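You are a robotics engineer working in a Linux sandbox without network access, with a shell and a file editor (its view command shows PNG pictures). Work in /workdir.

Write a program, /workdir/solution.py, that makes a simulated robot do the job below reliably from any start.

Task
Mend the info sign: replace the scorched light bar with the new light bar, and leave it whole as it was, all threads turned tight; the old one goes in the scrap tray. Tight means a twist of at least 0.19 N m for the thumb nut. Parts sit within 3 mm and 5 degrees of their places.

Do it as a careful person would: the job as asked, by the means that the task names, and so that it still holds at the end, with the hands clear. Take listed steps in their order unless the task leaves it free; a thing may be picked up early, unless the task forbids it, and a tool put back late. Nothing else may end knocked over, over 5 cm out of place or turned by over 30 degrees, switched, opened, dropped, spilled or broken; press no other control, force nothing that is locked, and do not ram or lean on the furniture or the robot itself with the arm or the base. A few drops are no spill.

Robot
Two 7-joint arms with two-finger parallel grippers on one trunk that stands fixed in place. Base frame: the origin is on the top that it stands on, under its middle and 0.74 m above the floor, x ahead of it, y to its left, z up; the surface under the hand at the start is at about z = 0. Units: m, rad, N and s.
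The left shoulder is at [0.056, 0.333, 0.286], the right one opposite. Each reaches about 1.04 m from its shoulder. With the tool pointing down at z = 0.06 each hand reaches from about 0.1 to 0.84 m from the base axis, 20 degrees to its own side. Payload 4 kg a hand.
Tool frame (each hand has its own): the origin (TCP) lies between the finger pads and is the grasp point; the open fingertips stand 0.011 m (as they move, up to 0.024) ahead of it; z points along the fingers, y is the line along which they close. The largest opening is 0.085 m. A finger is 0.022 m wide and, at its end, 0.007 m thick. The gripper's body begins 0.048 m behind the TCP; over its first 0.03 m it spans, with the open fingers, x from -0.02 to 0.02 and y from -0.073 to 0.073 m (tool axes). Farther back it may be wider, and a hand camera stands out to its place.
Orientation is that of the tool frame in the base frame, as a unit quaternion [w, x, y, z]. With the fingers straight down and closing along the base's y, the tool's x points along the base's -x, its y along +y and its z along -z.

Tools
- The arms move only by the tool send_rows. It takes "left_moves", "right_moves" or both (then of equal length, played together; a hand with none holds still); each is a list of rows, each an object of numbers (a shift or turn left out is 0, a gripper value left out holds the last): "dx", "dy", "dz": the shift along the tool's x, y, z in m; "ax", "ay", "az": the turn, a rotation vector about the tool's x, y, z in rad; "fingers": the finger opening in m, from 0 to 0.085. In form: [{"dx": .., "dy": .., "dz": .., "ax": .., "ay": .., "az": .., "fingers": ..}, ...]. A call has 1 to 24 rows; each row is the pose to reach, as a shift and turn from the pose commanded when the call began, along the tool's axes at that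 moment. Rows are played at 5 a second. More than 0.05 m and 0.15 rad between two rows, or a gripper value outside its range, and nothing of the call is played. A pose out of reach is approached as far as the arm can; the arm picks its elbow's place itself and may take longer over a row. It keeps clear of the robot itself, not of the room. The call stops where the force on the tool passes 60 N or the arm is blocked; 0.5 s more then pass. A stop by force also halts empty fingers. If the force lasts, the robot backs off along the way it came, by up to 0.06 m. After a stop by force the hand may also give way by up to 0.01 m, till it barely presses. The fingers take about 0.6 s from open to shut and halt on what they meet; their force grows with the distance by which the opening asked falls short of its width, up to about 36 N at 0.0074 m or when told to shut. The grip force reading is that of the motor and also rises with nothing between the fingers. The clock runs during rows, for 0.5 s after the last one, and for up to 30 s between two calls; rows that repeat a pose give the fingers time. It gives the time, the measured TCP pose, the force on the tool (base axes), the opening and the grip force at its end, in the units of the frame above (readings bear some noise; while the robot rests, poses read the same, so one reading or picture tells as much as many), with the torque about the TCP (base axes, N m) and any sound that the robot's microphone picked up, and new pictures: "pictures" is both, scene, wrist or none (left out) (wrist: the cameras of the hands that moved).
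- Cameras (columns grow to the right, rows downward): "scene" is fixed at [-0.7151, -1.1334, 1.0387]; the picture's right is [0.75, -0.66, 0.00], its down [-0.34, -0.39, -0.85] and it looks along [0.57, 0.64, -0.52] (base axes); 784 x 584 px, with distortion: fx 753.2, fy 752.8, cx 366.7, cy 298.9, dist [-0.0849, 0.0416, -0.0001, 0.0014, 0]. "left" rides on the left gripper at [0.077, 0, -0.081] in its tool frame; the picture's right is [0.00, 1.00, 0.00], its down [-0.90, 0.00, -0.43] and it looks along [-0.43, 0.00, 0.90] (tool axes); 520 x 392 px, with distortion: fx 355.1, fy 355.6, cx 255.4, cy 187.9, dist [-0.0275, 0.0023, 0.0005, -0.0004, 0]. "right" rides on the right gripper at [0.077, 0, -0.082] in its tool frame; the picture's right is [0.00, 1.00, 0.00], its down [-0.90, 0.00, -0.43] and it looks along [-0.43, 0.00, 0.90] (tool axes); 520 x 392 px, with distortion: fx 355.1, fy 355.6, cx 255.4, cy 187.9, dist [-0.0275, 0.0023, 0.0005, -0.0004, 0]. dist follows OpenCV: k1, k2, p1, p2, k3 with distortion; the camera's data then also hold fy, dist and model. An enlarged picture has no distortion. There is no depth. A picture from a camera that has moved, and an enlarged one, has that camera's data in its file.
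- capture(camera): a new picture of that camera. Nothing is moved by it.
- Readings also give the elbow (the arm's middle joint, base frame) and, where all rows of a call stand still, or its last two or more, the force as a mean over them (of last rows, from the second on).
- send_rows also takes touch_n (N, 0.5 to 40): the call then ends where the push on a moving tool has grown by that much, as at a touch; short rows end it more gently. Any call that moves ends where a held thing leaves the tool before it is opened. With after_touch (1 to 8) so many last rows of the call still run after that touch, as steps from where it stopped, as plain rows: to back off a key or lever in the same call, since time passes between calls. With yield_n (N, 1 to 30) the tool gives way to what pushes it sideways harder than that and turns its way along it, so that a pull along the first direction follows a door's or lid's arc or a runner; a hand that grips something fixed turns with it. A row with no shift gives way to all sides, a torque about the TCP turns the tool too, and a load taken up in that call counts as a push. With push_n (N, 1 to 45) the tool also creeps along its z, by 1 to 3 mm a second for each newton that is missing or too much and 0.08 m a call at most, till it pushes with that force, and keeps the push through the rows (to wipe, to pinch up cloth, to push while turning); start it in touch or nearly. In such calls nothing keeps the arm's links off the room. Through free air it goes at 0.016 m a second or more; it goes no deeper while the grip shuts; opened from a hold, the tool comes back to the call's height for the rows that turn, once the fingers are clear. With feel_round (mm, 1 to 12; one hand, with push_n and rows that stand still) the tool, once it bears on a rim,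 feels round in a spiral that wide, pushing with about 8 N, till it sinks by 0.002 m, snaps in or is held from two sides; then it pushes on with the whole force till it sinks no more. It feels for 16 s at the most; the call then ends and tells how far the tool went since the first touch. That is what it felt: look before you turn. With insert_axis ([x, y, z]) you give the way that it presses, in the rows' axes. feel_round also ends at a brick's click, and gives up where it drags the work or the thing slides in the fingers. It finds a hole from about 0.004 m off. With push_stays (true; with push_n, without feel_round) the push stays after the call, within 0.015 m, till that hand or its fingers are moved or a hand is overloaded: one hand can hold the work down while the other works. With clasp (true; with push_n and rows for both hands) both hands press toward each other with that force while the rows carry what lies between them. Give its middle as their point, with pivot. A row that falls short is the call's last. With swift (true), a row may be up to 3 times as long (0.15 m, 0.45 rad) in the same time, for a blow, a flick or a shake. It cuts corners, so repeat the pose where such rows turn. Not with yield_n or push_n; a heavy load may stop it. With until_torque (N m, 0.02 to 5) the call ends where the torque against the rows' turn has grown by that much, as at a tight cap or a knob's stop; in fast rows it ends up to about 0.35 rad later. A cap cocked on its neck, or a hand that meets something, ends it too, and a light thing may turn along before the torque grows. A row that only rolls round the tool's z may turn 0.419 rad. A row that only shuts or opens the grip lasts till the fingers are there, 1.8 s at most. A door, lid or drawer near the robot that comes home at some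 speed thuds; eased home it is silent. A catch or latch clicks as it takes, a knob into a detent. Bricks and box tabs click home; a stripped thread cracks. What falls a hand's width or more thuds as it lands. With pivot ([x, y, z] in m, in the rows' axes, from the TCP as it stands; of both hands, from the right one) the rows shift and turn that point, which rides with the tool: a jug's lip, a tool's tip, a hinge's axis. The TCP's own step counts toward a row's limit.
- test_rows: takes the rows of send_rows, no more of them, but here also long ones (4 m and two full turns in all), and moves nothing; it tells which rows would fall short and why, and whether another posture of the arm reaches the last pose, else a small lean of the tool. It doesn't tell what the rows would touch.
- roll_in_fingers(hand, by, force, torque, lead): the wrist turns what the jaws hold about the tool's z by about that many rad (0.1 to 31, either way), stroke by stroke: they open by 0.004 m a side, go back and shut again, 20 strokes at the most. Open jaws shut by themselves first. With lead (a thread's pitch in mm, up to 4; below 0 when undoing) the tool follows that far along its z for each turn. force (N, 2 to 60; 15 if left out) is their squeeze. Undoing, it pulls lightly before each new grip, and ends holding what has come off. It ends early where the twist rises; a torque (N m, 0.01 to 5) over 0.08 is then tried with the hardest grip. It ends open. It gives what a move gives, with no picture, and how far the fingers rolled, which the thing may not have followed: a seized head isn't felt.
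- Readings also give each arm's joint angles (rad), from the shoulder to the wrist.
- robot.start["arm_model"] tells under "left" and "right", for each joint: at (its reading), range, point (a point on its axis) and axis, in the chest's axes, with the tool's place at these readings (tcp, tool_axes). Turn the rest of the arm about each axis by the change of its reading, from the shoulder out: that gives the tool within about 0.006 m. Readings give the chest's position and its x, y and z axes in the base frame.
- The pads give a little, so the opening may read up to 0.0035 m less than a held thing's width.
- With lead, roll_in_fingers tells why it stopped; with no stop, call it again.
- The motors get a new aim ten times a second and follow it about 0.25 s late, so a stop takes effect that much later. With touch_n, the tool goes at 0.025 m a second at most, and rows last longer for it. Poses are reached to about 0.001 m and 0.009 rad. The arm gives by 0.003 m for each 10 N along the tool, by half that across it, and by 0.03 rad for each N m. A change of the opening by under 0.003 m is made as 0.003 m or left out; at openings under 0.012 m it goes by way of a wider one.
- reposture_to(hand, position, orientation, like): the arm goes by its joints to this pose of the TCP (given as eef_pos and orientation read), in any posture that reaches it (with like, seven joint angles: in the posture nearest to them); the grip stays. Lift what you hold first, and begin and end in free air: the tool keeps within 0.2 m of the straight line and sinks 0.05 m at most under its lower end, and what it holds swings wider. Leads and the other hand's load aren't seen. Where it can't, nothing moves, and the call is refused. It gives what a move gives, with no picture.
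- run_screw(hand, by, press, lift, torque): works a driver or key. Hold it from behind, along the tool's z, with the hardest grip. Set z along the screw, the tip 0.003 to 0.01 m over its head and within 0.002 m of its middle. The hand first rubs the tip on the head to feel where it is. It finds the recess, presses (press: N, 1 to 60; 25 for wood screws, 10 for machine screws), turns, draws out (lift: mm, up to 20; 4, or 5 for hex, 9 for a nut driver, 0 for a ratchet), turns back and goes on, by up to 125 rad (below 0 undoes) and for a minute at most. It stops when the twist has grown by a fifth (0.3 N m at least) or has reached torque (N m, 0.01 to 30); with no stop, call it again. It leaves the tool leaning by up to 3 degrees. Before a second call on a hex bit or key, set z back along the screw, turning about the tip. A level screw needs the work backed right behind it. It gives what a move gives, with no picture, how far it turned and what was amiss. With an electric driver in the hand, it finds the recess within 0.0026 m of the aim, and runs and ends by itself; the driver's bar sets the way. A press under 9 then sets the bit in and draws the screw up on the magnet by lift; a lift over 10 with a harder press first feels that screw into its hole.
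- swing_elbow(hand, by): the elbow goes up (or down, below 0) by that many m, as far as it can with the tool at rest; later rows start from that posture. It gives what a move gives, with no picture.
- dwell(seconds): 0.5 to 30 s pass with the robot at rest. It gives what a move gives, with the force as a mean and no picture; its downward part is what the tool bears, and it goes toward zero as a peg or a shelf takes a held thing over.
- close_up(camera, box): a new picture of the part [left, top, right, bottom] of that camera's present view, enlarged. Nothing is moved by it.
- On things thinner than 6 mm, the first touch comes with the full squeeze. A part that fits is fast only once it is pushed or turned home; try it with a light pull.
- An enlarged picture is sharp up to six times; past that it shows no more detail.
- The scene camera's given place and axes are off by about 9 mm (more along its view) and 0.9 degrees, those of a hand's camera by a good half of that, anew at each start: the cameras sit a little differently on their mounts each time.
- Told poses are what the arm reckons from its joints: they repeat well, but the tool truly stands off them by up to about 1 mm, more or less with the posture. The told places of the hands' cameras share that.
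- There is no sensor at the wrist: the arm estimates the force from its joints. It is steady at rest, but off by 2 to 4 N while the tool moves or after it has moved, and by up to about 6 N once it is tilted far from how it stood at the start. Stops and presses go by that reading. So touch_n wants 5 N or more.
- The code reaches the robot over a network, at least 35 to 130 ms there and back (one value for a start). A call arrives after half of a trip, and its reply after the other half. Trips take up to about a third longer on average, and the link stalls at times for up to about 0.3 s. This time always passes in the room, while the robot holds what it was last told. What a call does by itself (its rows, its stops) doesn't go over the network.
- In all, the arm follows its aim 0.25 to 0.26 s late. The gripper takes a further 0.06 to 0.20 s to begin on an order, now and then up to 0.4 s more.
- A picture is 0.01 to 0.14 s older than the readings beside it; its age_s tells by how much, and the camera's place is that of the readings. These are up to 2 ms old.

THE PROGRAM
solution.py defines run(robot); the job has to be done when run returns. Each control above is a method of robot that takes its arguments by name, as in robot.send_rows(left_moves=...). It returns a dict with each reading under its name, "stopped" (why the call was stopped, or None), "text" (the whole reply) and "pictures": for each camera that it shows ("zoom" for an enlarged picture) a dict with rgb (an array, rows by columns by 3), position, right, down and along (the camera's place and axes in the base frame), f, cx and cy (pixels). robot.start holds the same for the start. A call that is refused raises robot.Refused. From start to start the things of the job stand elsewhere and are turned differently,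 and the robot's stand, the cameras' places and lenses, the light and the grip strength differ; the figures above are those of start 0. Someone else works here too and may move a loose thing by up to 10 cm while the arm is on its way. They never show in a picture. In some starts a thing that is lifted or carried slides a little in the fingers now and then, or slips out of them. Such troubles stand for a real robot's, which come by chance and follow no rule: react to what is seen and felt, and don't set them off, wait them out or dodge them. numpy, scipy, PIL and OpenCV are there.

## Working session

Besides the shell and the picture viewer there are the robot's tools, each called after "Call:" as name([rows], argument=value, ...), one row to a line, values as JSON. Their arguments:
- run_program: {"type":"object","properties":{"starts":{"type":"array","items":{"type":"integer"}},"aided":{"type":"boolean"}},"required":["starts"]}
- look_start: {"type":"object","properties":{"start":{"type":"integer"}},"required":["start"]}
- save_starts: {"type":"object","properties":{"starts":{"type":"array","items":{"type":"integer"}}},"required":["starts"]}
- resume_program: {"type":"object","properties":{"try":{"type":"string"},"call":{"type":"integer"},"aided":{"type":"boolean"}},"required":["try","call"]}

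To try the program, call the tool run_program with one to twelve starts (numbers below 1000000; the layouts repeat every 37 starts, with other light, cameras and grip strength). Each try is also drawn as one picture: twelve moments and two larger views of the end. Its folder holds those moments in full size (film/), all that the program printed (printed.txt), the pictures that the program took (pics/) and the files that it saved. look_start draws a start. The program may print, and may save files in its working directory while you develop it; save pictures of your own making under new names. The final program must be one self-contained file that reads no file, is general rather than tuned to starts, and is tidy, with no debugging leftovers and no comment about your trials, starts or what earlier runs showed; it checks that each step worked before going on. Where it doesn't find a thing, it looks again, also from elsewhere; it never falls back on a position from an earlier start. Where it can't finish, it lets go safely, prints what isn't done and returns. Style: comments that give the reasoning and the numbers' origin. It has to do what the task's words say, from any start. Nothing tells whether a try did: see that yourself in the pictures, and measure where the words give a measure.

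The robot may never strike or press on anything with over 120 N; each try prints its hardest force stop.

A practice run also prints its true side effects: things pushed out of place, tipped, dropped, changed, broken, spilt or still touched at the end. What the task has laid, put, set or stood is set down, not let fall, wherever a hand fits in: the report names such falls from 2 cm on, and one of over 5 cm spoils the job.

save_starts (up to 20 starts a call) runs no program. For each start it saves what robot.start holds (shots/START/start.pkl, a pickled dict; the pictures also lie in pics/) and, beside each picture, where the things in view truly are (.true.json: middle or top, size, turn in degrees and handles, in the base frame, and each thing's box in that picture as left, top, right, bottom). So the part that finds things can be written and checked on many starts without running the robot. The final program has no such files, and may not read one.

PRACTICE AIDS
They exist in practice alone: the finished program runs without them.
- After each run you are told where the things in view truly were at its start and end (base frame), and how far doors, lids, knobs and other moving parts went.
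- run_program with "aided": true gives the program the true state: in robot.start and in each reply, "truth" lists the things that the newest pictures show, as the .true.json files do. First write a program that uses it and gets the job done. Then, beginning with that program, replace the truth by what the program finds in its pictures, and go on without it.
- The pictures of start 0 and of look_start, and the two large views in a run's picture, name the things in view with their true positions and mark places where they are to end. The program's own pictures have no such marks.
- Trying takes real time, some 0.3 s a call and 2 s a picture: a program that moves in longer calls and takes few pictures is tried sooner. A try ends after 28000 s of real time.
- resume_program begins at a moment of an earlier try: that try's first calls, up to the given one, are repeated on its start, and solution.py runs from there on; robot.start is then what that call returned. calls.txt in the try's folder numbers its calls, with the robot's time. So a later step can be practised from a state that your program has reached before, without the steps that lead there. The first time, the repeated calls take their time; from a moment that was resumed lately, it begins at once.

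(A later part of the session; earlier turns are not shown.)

```bash
cd /workdir && cat src/c_vision.py
```

```text
# ---------------------------------------------------------------- seeing

class Camera:
    """What is learnt about a camera: how it truly sits on its mount, and its colour cast."""

    def __init__(self):
        self.mount = np.eye(4)
        self.gain = np.ones(3, np.float32)


def finger_reach(opening):
    """How far the fingertips stand ahead of the TCP (the linkage swings them on an arc)."""
    return np.interp(opening, (0.025, 0.05, 0.085), (0.024, 0.021, 0.011))


class View:
    def __init__(self, picture, camera, tool=None, opening=0.0):
        self.camera, self.tool = camera, tool
        self.told = np.eye(4)
        self.told[:3] = np.transpose([picture[key] for key in ("right", "down", "along", "position")])
        self.focal = np.array([picture["f"], picture.get("fy", picture["f"])])
        self.centre = np.array([picture["cx"], picture["cy"]])
        self.dist = np.r_[picture.get("dist", []), np.zeros(4)][:4]
        self.rgb = np.asarray(picture["rgb"], np.float32) / 255
        self.size = np.array(self.rgb.shape[1::-1])
        self.opening = opening
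        self.refresh()

    def refresh(self):
        """Works out what depends on the camera's calibration."""
        self.pose = self.told @ self.camera.mount
        red, green, blue = cv2.split(cv2.GaussianBlur(self.rgb * self.camera.gain, (0, 0), 0.7))
        # Wood has 1.38 times as much green as blue, brass far more. That channel is capped, so that
        # a nut's dark wall and bright top look alike.
        self.channels = np.array([red, green, blue, (red - blue) / (red + blue + 0.05),
                                  (red - green) / (red + green + 0.05),
                                  np.minimum(1.5 * (green - 1.38 * blue), 0.12)])
        self.clear = np.ones(self.rgb.shape[:2], np.uint8)
        if self.tool is not None:
            self.mask_fingers()

    def mask_fingers(self):
        tip, inner = finger_reach(self.opening), self.opening / 2
        pad = [(x, y, z) for x in (-0.012, 0.012) for y in (inner - 0.001, inner + 0.009)
               for z in (tip + 0.001, tip - 0.04)]
        pad += [(x, inner + 0.016, tip - 0.010) for x in (-0.012, 0.012)]
        pad += [(x, inner + 0.022, tip - 0.040) for x in (-0.014, 0.014)]
        link = [(x, y, z) for x in (-0.02, 0.02) for y, z in (
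            (inner, tip - 0.036), (inner + 0.022, tip - 0.036), (0.5 * inner + 0.05, -0.045),
            (0.002, -0.055), (0.07, -0.06))]
        for corners, side in itertools.product((pad, link), (1, -1)):
            pixels = self.project(apply(self.tool, np.multiply(corners, (1, side, 1))), lens=False)
            cv2.fillConvexPoly(self.clear, cv2.convexHull(pixels.astype(np.int32)), 0)

    def project(self, points, pose=None, lens=True):
        local = apply(inverse(self.pose if pose is None else pose), points)
        flat = local[..., :2] / np.maximum(local[..., 2:], 0.005)
        if lens:
            k1, k2, p1, p2 = self.dist
            x, y = flat[..., 0], flat[..., 1]
            r2 = np.minimum(x * x + y * y, 2.0)
            flat = flat * (1 + k1 * r2 + k2 * r2 * r2)[..., None] + np.stack(
                [2 * p1 * x * y + p2 * (r2 + 2 * x * x), p1 * (r2 + 2 * y * y) + 2 * p2 * x * y], -1)
        return flat * self.focal + self.centre

    def shows(self, pixels, border=1):
        inside = np.all((pixels > border) & (pixels < self.size - 1 - border), -1)
        column, row = np.moveaxis(np.clip(pixels, 0, self.size - 1).astype(int), -1, 0)
        return inside & (self.clear[row, column] > 0)

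    def sample(self, channel, pixels):
        return cv2.remap(self.channels[channel], pixels.astype(np.float32), None, cv2.INTER_LINEAR,
                         borderMode=cv2.BORDER_REPLICATE)


class Thing:
    """A shape at a pose. After a fit, `shown` is the number of its edge points in view, and
    `support` the share of them that were found where that pose puts them."""

    def __init__(self, shape, pose, name=""):
        self.shape, self.pose, self.name = shape, pose, name
        self.support, self.shown = 0.0, 0
        self.rest = 0.0      # the height at which it lies level; None if that isn't known
        self.lost = False

    def gaps(self, points):
        """The distance from each point to its body."""
        local = apply(inverse(self.pose), points)
        return np.min([length(local - np.clip(local, low, high)) for low, high in self.shape.boxes], 0)

    def hides(self, eye, points):
        """Which lines from the eye to the points pass through its body."""
        back = inverse(self.pose)
        start = apply(back, eye)
        ray = apply(back, points) - start
        shrunk = self.shape.boxes + np.array([[0.4 * MM], [-0.4 * MM]])
        ends = (shrunk - start)[:, :, None] / np.where(abs(ray) < 1e-9, 1e-9, ray)
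        enter, leave = ends.min(1).max(-1), ends.max(1).min(-1)
        return np.any((enter < leave) & (enter < 1) & (leave > 0), 0)


def hidden(view, points, things):
    """Which points lie behind any of the things."""
    behind = np.zeros(len(points), bool)
    for thing in things:
        behind |= thing.hides(view.pose[:3, 3], points)
    return behind


def visible_edges(view, thing, others):
    """A thing's outline in a view: points in its own frame, their pixels, the outward normals in
    the picture, channels and signs."""
    points, ways, kinds = thing.shape.seen_from(apply(inverse(thing.pose), view.pose[:3, 3]))
    world = apply(thing.pose, points)
    pixels = view.project(world)
    keep = view.shows(pixels, 3) & ~hidden(view, world, [thing, *others])
    ahead = view.project(apply(thing.pose, points + MM * ways))[keep] - pixels[keep]
    normals = np.c_[-ahead[:, 1], ahead[:, 0]] / length(ahead)[:, None]
    return points[keep], pixels[keep], normals, kinds[keep, 0].astype(int), kinds[keep, 1]


def find_edges(view, pixels, normals, channels, signs, reach):
    """How far out along each normal the strongest edge of the right sign lies (pixels), and its
    steepness (change per pixel)."""
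    steps = np.arange(-reach - 1.5, reach + 1.6, 0.5)
    line = pixels[:, None] + normals[:, None] * steps[:, None]
    values = np.zeros(line.shape[:2], np.float32)
    for channel in np.unique(channels):
        values[channels == channel] = view.sample(channel, line[channels == channel])
    slope = (values[:, :-4] + values[:, 1:-3] - values[:, 3:-1] - values[:, 4:]) * signs[:, None] / 3
    slope *= view.shows(line[:, :-4]) & view.shows(line[:, 4:])
    steps = steps[2:-2]
    peak = (slope[:, 1:-1] >= slope[:, :-2]) & (slope[:, 1:-1] > slope[:, 2:])
    best = np.argmax(peak * slope[:, 1:-1] * (1 - 0.5 * (steps[1:-1] / reach) ** 2), 1)
    rows = np.arange(len(best))
    before, top, after = (slope[rows, best + k] for k in range(3))
    between = 0.25 * (before - after) / np.minimum(before - 2 * top + after, -1e-6)
    bloom = 0.17 * signs * (channels <= BLUE)    # blur moves an edge towards its dark side
    return steps[best + 1] + np.clip(between, -0.25, 0.25) - bloom, top * peak[rows, best]


FAINT = 0.012       # the least steepness that counts as an edge: about three times the grain's
LYING = np.array([50 * MM, 50 * MM, 1 * MM, 0.2 * DEG, 0.2 * DEG, 30 * DEG])
LOOSE = np.array([50 * MM, 50 * MM, 20 * MM, 10 * DEG, 10 * DEG, 30 * DEG])
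MOUNT = np.array([5 * MM] * 3 + [0.6 * DEG] * 3)    # the stated error of a hand camera's place


def fit(thing, views, spread=LYING, reach=12, others=(), calibrate=False):
    """Moves a thing until its edges lie on those in the views (robust Gauss-Newton, with the search
    narrowing from `reach` pixels). `spread` is how far it may plausibly be from its present pose,
    in its own axes. With `calibrate`, the mount of the views' camera is solved for as well."""
    start, camera = thing.pose, views[0].camera
    spread = np.r_[spread * thing.shape.freedom, MOUNT if calibrate else []]
    state = np.zeros(len(spread))
    if calibrate:
        state[6:] = step_between(np.eye(4), camera.mount)

    def project(view, points, state):
        pose = view.told @ motion(state[6:9], state[9:]) if calibrate else view.pose
        return view.project(apply(start @ motion(state[:3], state[3:6]), points), pose)

    finest = 2 * thing.shape.slack
    for reach in [*np.geomspace(reach, finest, 2 + int(2 * np.log2(reach / finest))), finest]:
        slopes, misses, trusts = [np.zeros((0, len(state)))], [[]], [[]]
        for view in views:
            points, pixels, normals, channels, signs = visible_edges(view, thing, others)
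            if len(points):
                miss, steepness = find_edges(view, pixels, normals, channels, signs, round(reach))
                slopes.append(np.transpose([
                    np.sum((project(view, points, state + nudge) - pixels) * normals, 1) / 1e-5
                    for nudge in 1e-5 * np.eye(len(state))]))
                misses.append(miss)
                trusts.append((steepness > FAINT) * np.minimum(steepness / (4 * FAINT), 1))
        slopes, misses, trusts = np.vstack(slopes), np.hstack(misses), np.hstack(trusts)
        change = np.zeros(len(state))
        for scale in np.geomspace(reach, max(reach / 6, 0.4), 6):
            # Neighbouring points share their errors, so each counts as good to 1 pixel only.
            weights = trusts / (1 + ((misses - slopes @ change) / scale) ** 2) ** 2
            change = np.linalg.solve(slopes.T * weights @ slopes + np.diag(spread ** -2.0),
                                     slopes.T * weights @ misses - state / spread ** 2)
        state += change
        thing.pose = start @ motion(state[:3], state[3:6])
        if calibrate:
            camera.mount = motion(state[6:9], state[9:])
            for view in views:
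                view.pose = view.told @ camera.mount
    thing.shown = len(misses)
    thing.support = np.sum((trusts > 0) & (abs(misses - slopes @ change) < 0.6 * finest)) / max(thing.shown, 1)
    return thing


class Plan:
    """A map of part of the bench seen from straight above; rows run along y, columns along x."""

    def __init__(self, low, high, cell):
        self.low, self.high, self.cell = np.array(low, float), high, cell
        self.xy = np.stack(np.meshgrid(*[np.arange(a, b, cell) for a, b in zip(low, high)]), -1)

    @classmethod
    def round(cls, point, reach):
        return cls(point[:2] - reach, point[:2] + reach, 0.003)

    def points(self, height=0.0):
        return np.dstack([self.xy, np.full(self.xy.shape[:2], height)])

    def pixels(self, view, height):
        return view.project(self.points(height))

    def at(self, layer, points):
        """A layer's values under some points; nothing is known beyond the map."""
        cells = np.round((np.asarray(points)[..., :2] - self.low) / self.cell).astype(int)
        within = np.clip(cells, 0, np.array(layer.shape[::-1]) - 1)
        return layer[within[..., 1], within[..., 0]] * np.all(cells == within, -1)

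    def slopes(self, views, channel, height, others):
        """The direction of edges at that height, averaged over the views: what lies at another
        height shifts from view to view and fades."""
        total, count = 0, 0
        for view in views:
            pixels = self.pixels(view, height)
            shown = view.shows(pixels)
            shown[shown] = ~hidden(view, self.points(height)[shown], others)
            shown = cv2.erode(shown.astype(np.uint8), np.ones((5, 5)))[..., None]
            picture = cv2.GaussianBlur(view.sample(channel, pixels), (0, 0), 1.0)
            slope = np.dstack(np.gradient(picture)[::-1])
            total = total + shown * slope / (length(slope)[..., None] + 1.5 * FAINT)
            count = count + shown
        return cv2.GaussianBlur((total / np.maximum(count, 1)).astype(np.float32), (0, 0), 0.8)


def search(shape, views, plan, height=0.0, others=(), most=4):
    """The level poses on a plan at which a shape's outline best agrees with the edges in the views,
    best first."""
    edges = shape.edges
    layers = np.c_[edges[:, 6], np.round(edges[:, 5] / 0.03)]
    groups = [edges[np.all(layers == layer, 1)] for layer in np.unique(layers, axis=0)]
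    fields = [plan.slopes(views, int(group[0, 6]), height + group[:, 4:6].mean(), others) for group in groups]
    half = int(length(edges[:, :2]).max() / plan.cell) + 2
    fields = [np.pad(field, ((half, half), (half, half), (0, 0))) for field in fields]
    yaws = np.linspace(0, shape.turn, int(shape.turn * half / 2.5) + 1, endpoint=False)
    best, best_yaw = np.full(plan.xy.shape[:2], -1.0), np.zeros(plan.xy.shape[:2])
    for yaw in yaws:
        rotation, score = level(0, 0, 0, yaw)[:2, :2].T, 0
        for group, field in zip(groups, fields):
            columns, rows = np.round(group[:, :2] @ rotation / plan.cell).astype(int).T + half
            pattern = np.zeros((2 * half + 1, 2 * half + 1, 2), np.float32)
            np.add.at(pattern, (rows, columns), -group[:, 7:] * group[:, 2:4] @ rotation / len(edges))
            score = score + cv2.matchTemplate(field, pattern, cv2.TM_CCORR)
        best_yaw[score > best] = yaw
        best = np.maximum(best, score)
    poses = []
    for _ in range(most):
        peak = np.unravel_index(np.argmax(best), best.shape)
        poses.append(level(*plan.xy[peak], height, best_yaw[peak]))
        best[length(plan.xy - plan.xy[peak]) < 0.8 * half * plan.cell] = -1
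    return poses


def balance_colours(camera, views):
    """Most of what a hand sees is the wooden bench; the colour cast is undone by giving that wood
    the colour it has in neutral light."""
    colours = np.vstack([view.rgb[view.clear > 0][::7] for view in views])
    warm = colours[colours[:, 0] > 1.2 * colours[:, 2]]
    camera.gain = (np.array([0.60, 0.51, 0.37]) / np.median(warm, 0)).astype(np.float32)
    for view in views:
        view.refresh()


def bare_bench(views, plan):
    """Where most of the views that show a spot show wood."""
    votes = np.zeros(plan.xy.shape[:2])
    for view in views:
        pixels = plan.pixels(view, 0.0)
        red, warmth, redness = (view.sample(channel, pixels) for channel in (RED, WARMTH, REDNESS))
        grain = np.sqrt(np.maximum(cv2.blur(red * red, (5, 5)) - cv2.blur(red, (5, 5)) ** 2, 0)) / (red + 0.05)
        wood = (abs(warmth - 0.23) < 0.1) & (abs(redness - 0.078) < 0.035) & (red > 0.25) & (grain < 0.1)
        votes += view.shows(pixels) * np.where(wood, 1.01, -1)
    return votes > 0
```

```bash
cd /workdir && cat src/d_arm.py
```

```text
# ---------------------------------------------------------------- the arms
# Lengths and limits are those of the robot's arm model. The right arm mirrors the left one.

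SHOULDER = np.array([0.06, 0.33, 0.286])
UPPER_ARM, FOREARM, HAND = 0.4208, 0.3144, 0.3095
CRANK = 0.012           # the upper arm lies this far beside the shoulder and the forearm
JOINT_ENDS = np.array([3.054, 2.199, 3.054, 2.531, 3.054, 2.042, 3.054])
OPEN = 0.085
CRUISE = 0.085          # things are carried this high: the sign with its nuts stands 0.061 high
SHORTFALL = 0.004       # fingers that touch something this near to their aim still get a grip
ROLL_STEP = 0.41        # the most that a row may roll round the tool's z
ROW_KEYS = ("dx", "dy", "dz", "ax", "ay", "az")


class Trouble(Exception):
    """Something went otherwise than planned. The step is looked at afresh and tried again."""


def pointing_down(x, y, z, yaw, tilt=0.0):
    """A tool pose whose camera looks along `yaw`. A tilt above zero leans the wrist that way too,
    which lifts the camera."""
    return level(x, y, z, yaw) @ motion(turn=(0, np.pi + tilt, 0))


def turns(axis, angles):
    return Rotation.from_rotvec(np.outer(angles, np.eye(3)[axis])).as_matrix()


def gap_to_line(points, start, end):
    way = end - start
    share = np.sum((points - start) * way, -1) / np.sum(way * way, -1)
    return length(points - start - np.clip(share, 0, 1)[..., None] * way)


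def hand_balls(opening):
    """Balls (x, y, z in the tool's frame, radius) that stand for fingers, knuckles, wrist, camera."""
    tip = finger_reach(opening) - 0.004
    half = [(x, opening / 2 + 0.004, tip, 0.004) for x in (-0.007, 0.007)]
    half += [(0, opening / 2 + 0.006, tip - 0.025, 0.011), (0, 0.03 + 0.27 * opening, -0.062, 0.024)]
    wrist = [(0, 0, -back, 0.05) for back in (0.11, 0.17, 0.24, HAND)]
    return np.r_[half, np.multiply(half, (1, -1, 1, 1)), wrist, [(0.08, 0, -0.095, 0.035)]]


class Room:
    """What the arms keep clear of, besides each other."""

    # The arms' columns, and the foot and pole of the mast between them: two ends and a radius.
    POSTS = [(SHOULDER * (1, side, 0), SHOULDER * (1, side, 1), 0.055) for side in (1, -1)] + [
        (np.zeros(3), 0.09 * UP, 0.07), (0.09 * UP, np.array([-0.15, 0, 0.9]), 0.04)]

    def __init__(self):
        self.leaflet = None

    def lowest_flight(self):
        """Until it is known where the leaflet stands, everything passes over its top."""
        return CRUISE - 0.017 if self.leaflet else SHEET_TOP + 0.04

    def gaps(self, points, things=()):
        gaps = np.min([gap_to_line(points, *ends) - radius for *ends, radius in self.POSTS], 0)
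        if self.leaflet:
            x, y, z = np.moveaxis(apply(inverse(self.leaflet.pose), points), -1, 0)
            before = (z * SHEET_LEAN - y * SHEET_TOP) / np.hypot(SHEET_LEAN, SHEET_TOP)
            outside = np.max([abs(x) - SHEET_WIDTH / 2, before, y - SHEET_FOOT, z - SHEET_TOP], 0)
            gaps = np.minimum(gaps, outside - 0.01)
        low = points[..., 2] < 0.15
        for thing in things:
            gaps[low] = np.minimum(gaps[low], thing.gaps(points[low]))
        return gaps


class Arm:
    def __init__(self, robot, name, room):
        self.robot, self.name, self.room = robot, name, room
        self.side = 1 if name == "left" else -1
        self.mirror = np.diag([1.0, self.side, 1.0, 1.0])
        self.shoulder = SHOULDER * (1, self.side, 1)
        self.camera, self.other = Camera(), None
        self.resting = self.postures(pointing_down(0.2, self.side * 0.62, 0.45, -self.side * np.pi / 2))[0]
        self.load, self.hold = None, None    # the part in the fingers, and its pose in the tool's frame
        self.shunned = []                    # poses that it failed to get to
        self.read(robot.start)

    def read(self, reply):
        w, x, y, z = reply[self.name + "_orientation"]
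        self.pose = motion(reply[self.name + "_eef_pos"], Rotation.from_quat([x, y, z, w]).as_rotvec())
        self.joints = np.array(reply[self.name + "_joint angles"])
        self.force = np.array(reply[self.name + "_contact_force"])
        self.torque = np.array(reply[self.name + "_wrist_torque"])
        self.opening = reply[self.name + "_grip_width"]
        if self.load:
            self.load.pose = self.pose @ self.hold

    def bearing(self, point):
        x, y = point[:2] - self.shoulder[:2]
        return np.arctan2(y, x)

    # ---- reckoning

    def postures(self, tools):
        """Joint angles that reach some tool poses with the elbow straight up."""
        tools = self.mirror @ np.reshape(tools, (-1, 4, 4)) @ self.mirror
        out = tools[:, :3, 3] - HAND * tools[:, :3, 2] - SHOULDER
        bearing = np.arctan2(out[:, 1], out[:, 0])
        bend = np.arccos(np.clip((length(out) ** 2 - UPPER_ARM ** 2 - FOREARM ** 2)
                                 / (2 * UPPER_ARM * FOREARM), -1, 1))
        lean = (np.arctan2(length(out[:, :2]), out[:, 2])
                - np.arctan2(FOREARM * np.sin(bend), UPPER_ARM + FOREARM * np.cos(bend)))
        wrist = turns(1, -lean - bend) @ turns(2, -bearing) @ tools[:, :3, :3]
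        sign = np.where(wrist[:, 0, 2] < 0, -1, 1)    # of two ways, the one that rolls the forearm less
        return np.c_[-bearing, lean, 0 * lean, bend,
                     np.arctan2(sign * wrist[:, 1, 2], sign * wrist[:, 0, 2]),
                     sign * np.arccos(np.clip(wrist[:, 2, 2], -1, 1)),
                     np.arctan2(-sign * wrist[:, 2, 1], sign * wrist[:, 2, 0])]

    def chain(self, joints):
        """Elbows, wrists and tool poses at some joint angles."""
        q = np.reshape(joints, (-1, 7)).T
        upper = turns(2, -q[0]) @ turns(1, q[1])
        fore = upper @ turns(2, q[2]) @ turns(1, q[3])
        elbows = SHOULDER + upper @ (0, CRANK, UPPER_ARM)
        wrists = elbows + fore @ (0, -CRANK, FOREARM)
        tools = np.tile(np.eye(4), (len(elbows), 1, 1))
        tools[:, :3, :3] = fore @ turns(2, q[4]) @ turns(1, q[5]) @ turns(2, q[6] - np.pi)
        tools[:, :3, 3] = wrists + HAND * tools[:, :3, 2]
        return elbows @ self.mirror[:3, :3], wrists @ self.mirror[:3, :3], self.mirror @ tools @ self.mirror

    def clearance(self, joints, balls, other_joints, things=(), floor=-np.inf):
        """For each posture, the least gap between anything else and the forearm or balls that ride
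        with the tool."""
        elbows, wrists, tools = self.chain(joints)
        points = np.einsum("nij,mj->nmi", tools[:, :3, :3], balls[:, :3]) + tools[:, None, :3, 3]
        own = np.minimum(gap_to_line(points, self.shoulder, elbows[:, None]) - 0.05, points[..., 2] - floor)
        points = np.concatenate([points, np.linspace(elbows, wrists, 5, axis=1)], 1)
        elbow, wrist, tool = (place[0] for place in self.other.chain(other_joints))
        limbs = [(self.other.shoulder, elbow, 0.075), (elbow, wrist, 0.06), (wrist, tool[:3, 3], 0.12)]
        gaps = np.min([self.room.gaps(points, things)]
                      + [gap_to_line(points, *ends) - radius for *ends, radius in limbs], 0)
        return np.minimum(np.min(own - balls[:, 3], 1), np.min(gaps - np.r_[balls[:, 3], [0.045] * 5], 1))

    def strain(self, tools, opening, things=(), lifts=(0,)):
        """How awkward it is to be at each tool pose and at some heights straight over it: 0 for
        comfortable, about 1 at a joint's end or next to an obstacle, infinite for impossible."""
        tools, balls = np.reshape(tools, (-1, 4, 4)), hand_balls(opening)
        total, first = np.zeros(len(tools)), self.postures(tools)
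        floor = np.where(balls[:, 3] > 0.02, 0, -np.inf)    # only the fingers come close to the bench
        for lift in lifts:
            able = np.flatnonzero(np.isfinite(total))
            if not len(able):
                break
            joints = self.postures(raised(tools[able], lift))
            spare = np.minimum(np.min(JOINT_ENDS - abs(joints), 1), (joints[:, 3] - 0.15) / 2)
            spare[np.max(abs(joints - first[able]), 1) > 1.2] = 0    # the wrist would have to flip
            gap = np.full(len(able), -1.0)
            if np.any(spare > 0.06):
                gap[spare > 0.06] = self.clearance(joints[spare > 0.06], balls, self.other.resting, things, floor)
            cost = (np.maximum(1 - spare / 0.35, 0) ** 2 + np.maximum(1 - gap / 0.02, 0) ** 2
                    + 0.5 * np.maximum(1 - abs(joints[:, 5]) / 0.35, 0) ** 2)    # a straight wrist
            total[able] = np.maximum(total[able], np.where(gap > 0, cost, np.inf))
        for pose in self.shunned:
            total += (length(tools[:, :2, 3] - pose[:2, 3]) < 0.05) & (tools[:, :3, 0] @ pose[:3, 0] > 0.9)
        return total

    def effort(self, tools):
        """The longest way that a joint has to go to each tool pose, in rad."""
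        return np.max(abs(self.postures(tools) - self.joints), 1)

    def route(self, goal):
        """The shortest clear chain of postures to a pose, by up to two stops in the open."""
        stops = [self.joints, self.postures(goal)[0]]
        for near, far, swing, reach, height in itertools.product(
                stops[:2], stops[:2], (0, -0.35, 0.35), (0.32, 0.5), (0.14, 0.22, 0.33, 0.48)):
            ahead = self.postures(pointing_down(*self.shoulder[:2] + (reach, 0), height, 0))[0]
            stops.append(np.r_[near[0] + swing, ahead[1:6], far[6]])
        balls, floor = hand_balls(self.opening), self.room.lowest_flight()
        if self.load:
            corners = apply(self.hold, self.load.shape.corners())
            balls = np.r_[balls, np.c_[corners, np.zeros(len(corners))]]

        def least_gap(joints):
            return self.clearance(joints, balls, self.other.joints, floor=floor).min()

        enough = min(0.01, least_gap(stops[:2]) - 0.003)
        clear = functools.cache(lambda a, b: least_gap(np.linspace(stops[a], stops[b], 40)) > enough)

        def distance(way):
            return sum(length(stops[a] - stops[b]) for a, b in zip(way, way[1:]))

        for count in range(3):
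            ways = [(0, *between, 1) for between in itertools.permutations(range(2, len(stops)), count)]
            for way in sorted(ways, key=distance):
                if all(map(clear, way, way[1:])):
                    return [stops[index] for index in way]
        self.fail(goal, "finds no clear way")

    # ---- moving

    def command(self, call, **arguments):
        """Makes a call that moves this arm, and returns why it was stopped or refused, if it was."""
        try:
            reply = call(**arguments)
        except self.robot.Refused as refusal:
            return str(refusal)
        self.read(reply)
        if self.load and self.opening < self.load.width - 0.005:
            part, self.load = self.load, None
            part.lost = True
            raise Trouble(f"the {part.name} slipped out of the fingers")
        return reply["stopped"]

    def send(self, rows, **options):
        return self.command(self.robot.send_rows, **{self.name + "_moves": rows}, **options)

    def grip(self, opening):
        if abs(opening - self.opening) > 0.002:
            self.send([{"fingers": float(opening)}])

    def slide(self, goal, step=0.04, **options):
        """Goes straight to a pose. Returns True if a touch or a stop ended the move before that."""
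        while True:
            way = step_between(self.pose, goal)
            count = int(max(length(way[:3]) / step, length(way[3:]) / 0.13)) + 1
            rows = [dict(zip(ROW_KEYS, (way * k / count).tolist())) for k in range(1, min(count, 24) + 1)]
            if self.send(rows, **options):
                return True
            if count <= 24:
                self.check_arrival(goal)
                return False

    def check_arrival(self, goal):
        """Rows that fall short aren't reported as a stop."""
        miss = step_between(self.pose, goal)
        if length(miss[:3]) > 0.006 or length(miss[3:]) > 0.05:
            self.fail(goal, "fell short of its aim")

    def fail(self, goal, how):
        """Notes a pose that wasn't reached, so that the next try prefers another."""
        self.shunned.append(goal)
        raise Trouble(f"the {self.name} arm {how}")

    def approach(self, goal, step=0.04):
        """Goes straight to a pose, slowly enough to stop at anything that is in the way."""
        if self.slide(goal, step, touch_n=8) and length(self.pose[:3, 3] - goal[:3, 3]) > SHORTFALL:
            self.fail(goal, "met something on its way")

    def lowest_point(self):
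        balls = hand_balls(self.opening)
        lowest = np.min(apply(self.pose, balls[:, :3])[:, 2] - balls[:, 3])
        if self.load:
            lowest = min(lowest, apply(self.load.pose, self.load.shape.corners())[:, 2].min())
        return lowest

    def rise(self):
        lacking = self.room.lowest_flight() + 0.017 - self.lowest_point()
        if lacking > 0.005:
            self.slide(raised(self.pose, lacking))

    def travel(self, goal):
        """Goes to a pose in the open, and arrives with the elbow up."""
        self.rise()
        if abs(self.joints[2]) > 0.3:    # long rolls swing the elbow out, and the way back would dip
            self.command(self.robot.swing_elbow, hand=self.name, by=0.3)
        stops = self.route(goal)
        for start, end in zip(stops, stops[1:]):
            # Wide swings are made in parts, or the tool would stray too far from the straight line.
            count = int(np.max(abs(end - start) / (1.2, 1.2, 2.5, 2.5, 2.5, 2.5, 2.5))) + 1
            for joints in np.linspace(start, end, count + 1)[1:]:
                tool = self.chain(joints)[2][0]
                x, y, z, w = Rotation.from_matrix(tool[:3, :3]).as_quat().tolist()
                if self.command(self.robot.reposture_to, hand=self.name, position=tool[:3, 3].tolist(),
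                                orientation=[w, x, y, z], like=joints.tolist()):
                    self.fail(goal, "couldn't go its way")
        self.check_arrival(goal)

    def rest(self):
        """Waits high up on its own side, where it is out of the other arm's way."""
        goal = self.chain(np.r_[self.resting[:6], np.clip(self.joints[6], -2, 2)])[2][0]
        if length(self.pose[:3, 3] - goal[:3, 3]) > 0.02:
            self.travel(goal)

    def look(self):
        picture = self.robot.capture(camera=self.name)["pictures"][self.name]
        return View(picture, self.camera, self.pose, self.opening)


def roll(start, end, sink=0.0):
    """Rows that roll the tool from one angle to another, while it goes `sink` along its z."""
    count = int(abs(end - start) / ROLL_STEP) + 1
    return [{"az": float(start + (end - start) * k / count), "dz": float(sink * k / count)}
            for k in range(1, count + 1)]
```

```bash
cd /workdir && sed -n 1,360p src/e_job.py
```

```text
# ---------------------------------------------------------------- the job

HOVER = 0.10            # a hand looks from this far over a grasp, and again from NEAR over it
NEAR = 0.035
TRIES = 6               # at each step
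SEATED = 0.002          # the task allows 3 mm; a part that rides on an edge is off by 4 mm or more
PITCH = 0.001           # of the thread
THREAD_TURNS = 6        # from where a nut's thread takes until it bears on the frame
TIGHT = 0.3             # N m: the 0.19 asked for, and the scatter of the readings on top
BENCH = Plan((-0.1, -0.85), (1.0, 0.85), 0.005)


class Part(Thing):
    """A thing that gets carried. `grasps` are tool poses in its frame, each with a cost for being
    less sure than the best. `entry` is how far over its seat it meets what guides it there."""

    def __init__(self, name, shape, seat, width, entry, grasps):
        super().__init__(shape, np.eye(4), name)
        self.seat, self.width, self.entry = seat, width, entry
        self.grasps, self.costs = map(np.array, zip(*grasps))
        self.gape = width + 0.012    # leaves the fingers room between two bars or beside the wall
        self.inside = None           # its pose in the sign's frame, while it sits there


def grasp(x, y, tip_height, yaw, tilt=0.0):
    """The tool pose that puts the lowest corner of the closed fingers at a height over a point."""
    tip = pointing_down(x, y, tip_height + 0.011 * abs(np.sin(tilt)), yaw, tilt)
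    return tip @ motion((0, 0, -finger_reach(0)))


def make_nut(side):
    # The fingertips stay 1.5 mm over the frame's rail. The thread takes 6 mm over the seat, and
    # the bore's mouth is 3 mm deep.
    return Part("thumb nut", NUT, level(side * STUD_X, 0, RIM_Z + EAR), 2 * NUT_RADIUS, 0.009,
                [(grasp(0, 0, RAIL_TOP - EAR + 0.0015, yaw), 0) for yaw in np.arange(8) * np.pi / 4])


def make_frame():
    # Held off a long rail's middle, so that the camera sees a corner.
    return Part("frame", FRAME, level(0, 0, RIM_Z), RAIL_WIDTH, STUD_TOP - RIM_Z,
                [(level(0, 0, 0, yaw) @ grasp(-0.045, y, 0.0025, 0), 0)
                 for yaw in (0, np.pi) for y in (-RAIL_Y, RAIL_Y)])


def make_face():
    # Held by the raised stem of the "i"; looking past the dot, the camera sees more of it.
    return Part("face", FACE, level(0, 0, FACE_Z), 0.022, RIM_Z - FACE_Z,
                [(grasp(0, -0.015, 0.008, -np.pi / 2), 0), (grasp(0, -0.015, 0.008, np.pi / 2), 0.1)])


def make_bar(name, shape):
    # Held 2 cm off its middle, the camera sees an end. Near an arm's column or at the end of its
    # reach it has to be taken with a leaning hand, or nearer to an end.
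    return Part(name, shape, level(0, 0, SLOT_Z), BAR[1], 0.008,
                [(level(0, 0, 0, yaw) @ grasp(x, 0, 0.004, 0, tilt * DEG), (tilt / 25) ** 2 + ((x + 0.02) / 0.06) ** 2)
                 for yaw in (0, np.pi) for x in (-0.05, -0.02, 0.02, 0.05)
                 for tilt in (-24, -12, 0, 10, 20, 30, 40)])


def relevel(pose, height):
    return level(*pose[:2, 3], height, yaw_of(pose))


def merit(thing):
    return thing.seen * thing.support ** 2


def mismatch(shape, pose, other):
    """The most by which a corner of a shape differs between two poses."""
    return length(apply(pose, shape.corners()) - apply(other, shape.corners())).max()


def is_scorched(pose, views):
    """Whether the bar at a pose is dark along its middle: the burn has a quarter of the ends' light."""
    middle, ends = (np.median([view.sample(GREEN, view.project(apply(pose, [[(x, 0, BAR[2]) for x in xs]])))
                               for view in views]) for xs in (np.linspace(-0.03, 0.03, 13), (-0.085, 0.085)))
    return middle < 0.5 * ends


class Job:
    def __init__(self, robot):
        self.room = Room()
        self.arms = left, right = [Arm(robot, name, self.room) for name in ("left", "right")]
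        left.other, right.other = right, left
        self.sign, self.tray = Thing(HOUSING, np.eye(4), "sign"), Thing(TRAY, np.eye(4), "scrap tray")
        self.nuts, self.frame, self.face = [make_nut(side) for side in (1, -1)], make_frame(), make_face()
        self.old_bar, self.new_bar = make_bar("scorched bar", OLD_BAR), make_bar("new bar", NEW_BAR)
        self.good_bars = [make_bar("light bar", NEW_BAR) for _ in SLOT_YS[1:]]
        self.parts = [*self.nuts, self.frame, self.face, self.old_bar, *self.good_bars]
        for part in self.parts:
            part.inside = part.seat
        self.parts.append(self.new_bar)
        self.bench = None    # where on BENCH things may be set down
        self.lay_by = None   # the place that is kept free for the frame, with the face on it

    def things(self, but=None):
        return [thing for thing in (self.sign, self.tray, *self.parts) if thing is not but and not thing.lost]

    def use(self, arm):
        arm.other.rest()
        if not arm.load:
            arm.rise()
            arm.grip(OPEN)

    # ---- looking

    def survey(self, height):
        """Views all round from over either half of the bench."""
        views = []
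        for arm in self.arms:
            self.use(arm)
            yaws = arm.side * np.array([0.8, 2.37, 3.94, 5.5])
            tools = [pointing_down(0.40, arm.side * 0.30, height, yaw) for yaw in yaws]
            for tool in tools if arm.joints[6] > 0 else tools[::-1]:
                arm.travel(tool)
                views.append(arm.look())
        return views

    def look_at(self, point, height, yaws=np.arange(16) * np.pi / 8, arms=None):
        """A view with a point in its middle, from a height and along the handiest of some yaws."""
        back = (height + 0.082 - point[2]) * 0.43 / 0.90 - 0.077    # the camera's place and slant
        tools = [pointing_down(point[0] - back * np.cos(yaw), point[1] - back * np.sin(yaw), height, yaw)
                 for yaw in yaws]
        cost, arm, tool = min(((cost, arm, tool) for arm in arms or self.arms for cost, tool in zip(
            arm.strain(tools, OPEN) + 0.1 * arm.effort(tools), tools)), key=lambda option: option[0])
        if not np.isfinite(cost):
            return []
        self.use(arm)
        arm.travel(tool)
        return [arm.look()]

    def look_round(self, point, height, count, arms=None):
        views = []
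        for yaw in np.arange(count) * 2 * np.pi / count:
            views += self.look_at(point, height, yaw + np.linspace(-0.6, 0.6, 5), arms)
        return views

    def assembly(self):
        """The sign as it now looks."""
        if self.face.inside is None:
            shape = sum((CRADLES.at(level(0, y, SLOT_Z)) for y in SLOT_YS), HOUSING)
        else:
            rim = HOUSING if self.frame.inside is None else FRAME.at(self.frame.inside)
            shape = rim + FACE.at(self.face.inside)
        return Thing(shape, relevel(self.sign.pose, 0))

    def move_sign(self, pose):
        self.sign.pose = pose
        for part in self.parts:
            if part.inside is not None:
                part.pose = pose @ part.inside

    def measure(self, thing, views):
        """Brings a thing's pose up to date; it counts as lost if the views don't bear it out."""
        if thing is self.sign:
            found = fit(self.assembly(), views, others=self.things(thing))
        else:
            found = self.refit(thing, views, LOOSE if thing.rest is None else LYING)
        if found.support < 0.6 or found.seen < 12:
            thing.lost = True
            raise Trouble(f"the {thing.name} isn't where it was")
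        if thing is self.sign:
            self.move_sign(found.pose)
        else:
            thing.pose = found.pose

    def refit(self, thing, views, spread, start=None, reach=12):
        if start is None:
            start = thing.pose if thing.rest is None else relevel(thing.pose, thing.rest)
        starts = [start]
        if thing.shape is NEW_BAR:    # it may have caught on the wrong diodes
            starts += [start @ motion((side * np.diff(LED_XS)[0], 0, 0)) for side in (-1, 1)]
        return max((fit(Thing(thing.shape, pose), views, spread, reach, self.things(thing)) for pose in starts),
                   key=merit)

    def candidates(self, shape, views, plan, height=0.0):
        """Places where a shape seems to be, each refined in the view that shows it best."""
        return [max((fit(Thing(shape, pose), [view], reach=8) for view in views), key=merit)
                for pose in search(shape, views, plan, height)]

    def get_bearings(self):
        """Finds everything, and calibrates both cameras on the closed sign."""
        views = self.survey(0.45)
        for arm in self.arms:
            balance_colours(arm.camera, [view for view in views if view.camera is arm.camera])
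        sign = max(self.candidates(SIGN, views, BENCH), key=merit)
        if sign.support < 0.7:
            raise Trouble("the sign wasn't found")
        leaflet = self.candidates(LEAFLET, views, Plan(BENCH.low, BENCH.high, 0.01))[0]
        if leaflet.support < 0.5:
            raise Trouble("the leaflet wasn't found")
        self.room.leaflet = leaflet
        for arm in self.arms[::-1]:
            self.calibrate(arm, sign)
        self.move_sign(sign.pose)
        for view in views:
            view.refresh()
        self.map_bench(views)
        for thing in (self.tray, self.new_bar):
            thing.lost = True
        for thing in (self.tray, self.new_bar):
            self.identify(thing, views, BENCH)
        self.lay_by = Thing(FRAME, self.choose_spot(self.frame)[2])

    def calibrate(self, arm, sign):
        centre = sign.pose[:3, 3] + RIM_Z * UP
        far = self.look_round(centre, 0.32, 3, [arm])
        near = self.look_round(centre, 0.15, 3, [arm])
        if len(far) > 1 and near:
            fit(sign, far, reach=20, calibrate=True)
            sign.pose = relevel(sign.pose, 0)
            fit(sign, far + near, calibrate=True)
        if len(far) < 2 or not near or sign.support < 0.8:
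            arm.camera.mount = np.eye(4)
            raise Trouble(f"the {arm.name} camera's views of the sign don't agree")

    def map_bench(self, views):
        """The bare wood that the sign stands on. That leaves out the floor, the next bench beyond
        its seam and, with all behind the leaflet, the back board."""
        wood = cv2.medianBlur(bare_bench(views, BENCH).astype(np.uint8), 3)
        wood[apply(inverse(self.room.leaflet.pose), BENCH.points())[..., 1] > 0.09] = 0
        _, pieces = cv2.connectedComponents(cv2.erode(wood, np.ones((3, 3))), connectivity=4)
        around = pieces[(length(BENCH.xy - self.sign.pose[:2, 3]) < 0.2) & (pieces > 0)]
        if not len(around):
            raise Trouble("no bare bench was found")
        self.bench = pieces == np.bincount(around).argmax()

    def identify(self, thing, views, plan, heights=(0.0,)):
        """Looks closely, from two sides, at the likeliest places of a lost thing until one bears
        it out. It may have come to lie aslant or on something else."""
        alike = [other for other in self.things(thing) if other.shape.size == thing.shape.size]

        def novel(guess):
            return all(other.gaps(guess.pose[:3, 3]) > 0.007 for other in alike)

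        guesses = [guess for height in heights for guess in self.candidates(thing.shape, views, plan, height)
                   if guess.support > 0.3 and novel(guess)]
        for guess in sorted(guesses, key=merit, reverse=True)[:4]:
            close = self.look_round(guess.pose[:3, 3], 0.2, 2)
            if not close:
                continue
            found = self.refit(thing, close, LOOSE, guess.pose, reach=20)
            if thing.shape in (OLD_BAR, NEW_BAR) and is_scorched(found.pose, close) != (thing.shape is OLD_BAR):
                continue
            if found.support > 0.7 and found.seen > 20 and novel(found):
                on_bench = mismatch(thing.shape, found.pose, relevel(found.pose, 0)) < 0.003
                thing.pose, thing.rest, thing.lost = found.pose, 0.0 if on_bench else None, False
                return
        raise Trouble(f"the {thing.name} wasn't found")

    def find(self, thing):
        """Looks for a lost thing round where it last was, and then over the whole bench."""
        place = thing.pose[:3, 3] * (1, 1, 0)
        views = self.look_round(place, 0.36, 2)
        if thing is self.sign:
            found = max(self.candidates(self.assembly().shape, views, Plan.round(place, 0.25)), key=merit)
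            self.move_sign(found.pose)
            thing.lost = False
            return self.measure(thing, views)
        try:
            self.identify(thing, views, Plan.round(place, 0.25), (0.0, RIM_Z))
        except Trouble:
            self.identify(thing, self.survey(0.40), BENCH, (0.0, RIM_Z))
        if thing is not self.tray and thing.inside is not None:
            if length((inverse(self.sign.pose @ thing.inside) @ thing.pose)[:2, 3]) > 0.004:
                thing.inside = None

    def tell_bars_apart(self):
        views = self.look_at(self.sign.pose[:3, 3], 0.22)
        seats = [level(0, y, SLOT_Z) for y in SLOT_YS]
        bars = [self.old_bar, *self.good_bars]
        for bar, seat in zip(bars, seats):
            bar.inside = seat
        self.move_sign(self.sign.pose)
        self.measure(self.sign, views)
        scorched = [is_scorched(self.sign.pose @ seat, views) for seat in seats]
        if sum(scorched) != 1:
            raise Trouble("it isn't clear which bar is scorched")
        for bar, index in zip(bars, np.argsort(scorched)[::-1]):
            bar.seat = bar.inside = seats[index]
        self.new_bar.seat = self.old_bar.seat
        self.move_sign(self.sign.pose)

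    # ---- choosing

    def spots(self, part, most=400):
        """Free places on the bench for a part, and a cost for each: nearer and roomier is better."""
        free = self.bench.astype(np.uint8)
        kept = [self.lay_by] if part in self.nuts and self.frame.inside is not None else []
        for thing in self.things(part) + kept:
            cells = (apply(thing.pose, thing.shape.corners())[:, :2] - BENCH.low) / BENCH.cell
            cv2.fillConvexPoly(free, cv2.convexHull(cells.astype(np.int32)), 0)
        room = cv2.distanceTransform(free, cv2.DIST_L2, 5) * BENCH.cell
        headroom = self.room.gaps(BENCH.points(0.1))
        half_x, half_y, _ = part.shape.corners().max(0)
        foot = np.array(list(itertools.product(np.linspace(-half_x, half_x, 11), np.linspace(-half_y, half_y, 7))))
        places = BENCH.xy[::4, ::4][room[::4, ::4] > half_y + 0.02]
        poses, costs = [], []
        for yaw in np.arange(1 if part.shape is NUT else 12) * np.pi / 6:
            covered = places[:, None] + foot @ level(0, 0, 0, yaw)[:2, :2].T
            for place, spare, above in zip(places, BENCH.at(room, covered).min(1), BENCH.at(headroom, covered).min(1)):
                if spare > 0.015 and above > 0.03:
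                    poses.append(level(*place, 0, yaw))
                    costs.append(2 * length(place - part.pose[:2, 3]) + max(1 - spare / 0.06, 0)
                                 + max(1 - above / 0.15, 0))
        # Many of the best, and a few of all the others, in case that no hand gets at the best.
        order = np.argsort(costs)[np.unique((np.linspace(0, 1, most) ** 3 * len(costs)).astype(int))[:-1]]
        return np.reshape(poses, (-1, 4, 4))[order], np.array(costs)[order]

    def strains(self, part, poses, arms):
        """How awkward each grasp of a part is at each pose: an array by arm, pose and grasp."""
        tools = np.reshape(poses, (-1, 1, 4, 4)) @ part.grasps
        return np.array([arm.strain(tools, part.gape, self.things(part), (0, NEAR, HOVER)).reshape(tools.shape[:2])
                         + part.costs / 2 + (0 if arm in arms else np.inf) for arm in self.arms])

    def choose(self, part, goals, costs=0.0, arms=None):
        """The cost, arm, grasp and goal of the easiest way to bring a part to one of some goals."""
        table = self.strains(part, part.pose, self.arms) + self.strains(part, goals, arms or self.arms)
        table += np.reshape(costs, (-1, 1))
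        for rows, arm in zip(table, self.arms):
            there = arm.postures(np.reshape(goals, (-1, 1, 4, 4)) @ part.grasps).reshape(*rows.shape, 7)
            rows += 0.1 * np.max(abs(there - arm.postures(part.pose @ part.grasps)), 2)
        if not np.isfinite(table).any():
            return np.inf, None, None, None
        arm, goal, hold = np.unravel_index(np.argmin(table), table.shape)
        return table.min(), self.arms[arm], part.grasps[hold], goals[goal]

    def choose_or_stage(self, part, goals, arms=None):
        """Where no good grasp suits both ends, the part is first set down where it can be taken anew."""
        cost, *choice = self.choose(part, goals, arms=arms)
        if cost > 1.5:
            spots, costs = self.spots(part, 200)
            onward = (self.strains(part, spots, self.arms)
                      + self.strains(part, goals, arms or self.arms).min(1, keepdims=True)).min((0, 2))
            staged, arm, hold, spot = self.choose(part, spots, costs / 4 + onward)
            if staged + 0.5 < cost or (np.isfinite(staged) and cost > 2 and onward.min() + 1 < cost):
                self.pick(arm, part, hold)
                self.put_down(arm, spot)
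                cost, *choice = self.choose(part, goals, arms=arms)
        if not np.isfinite(cost):
            raise Trouble(f"no hand can bring the {part.name} to its place")
        return choice

    # ---- handling

    def close_in(self, arm, part, hold):
        """Looks at a part on the way down to it, and closes the fingers on it."""
        self.use(arm)
        arm.travel(raised(part.pose @ hold, HOVER))
        views = [arm.look()]
        if part.inside is not None:
            self.measure(self.sign, views)
            part.rest = part.pose[2, 3]
        self.measure(part, views)
        if not np.isfinite(arm.strain(part.pose @ hold, part.gape, lifts=(0, NEAR))[0]):
            raise Trouble(f"the {part.name} is out of the {arm.name} hand's reach")
        arm.slide(raised(part.pose @ hold, NEAR))
        self.measure(part, views + [arm.look()])
```

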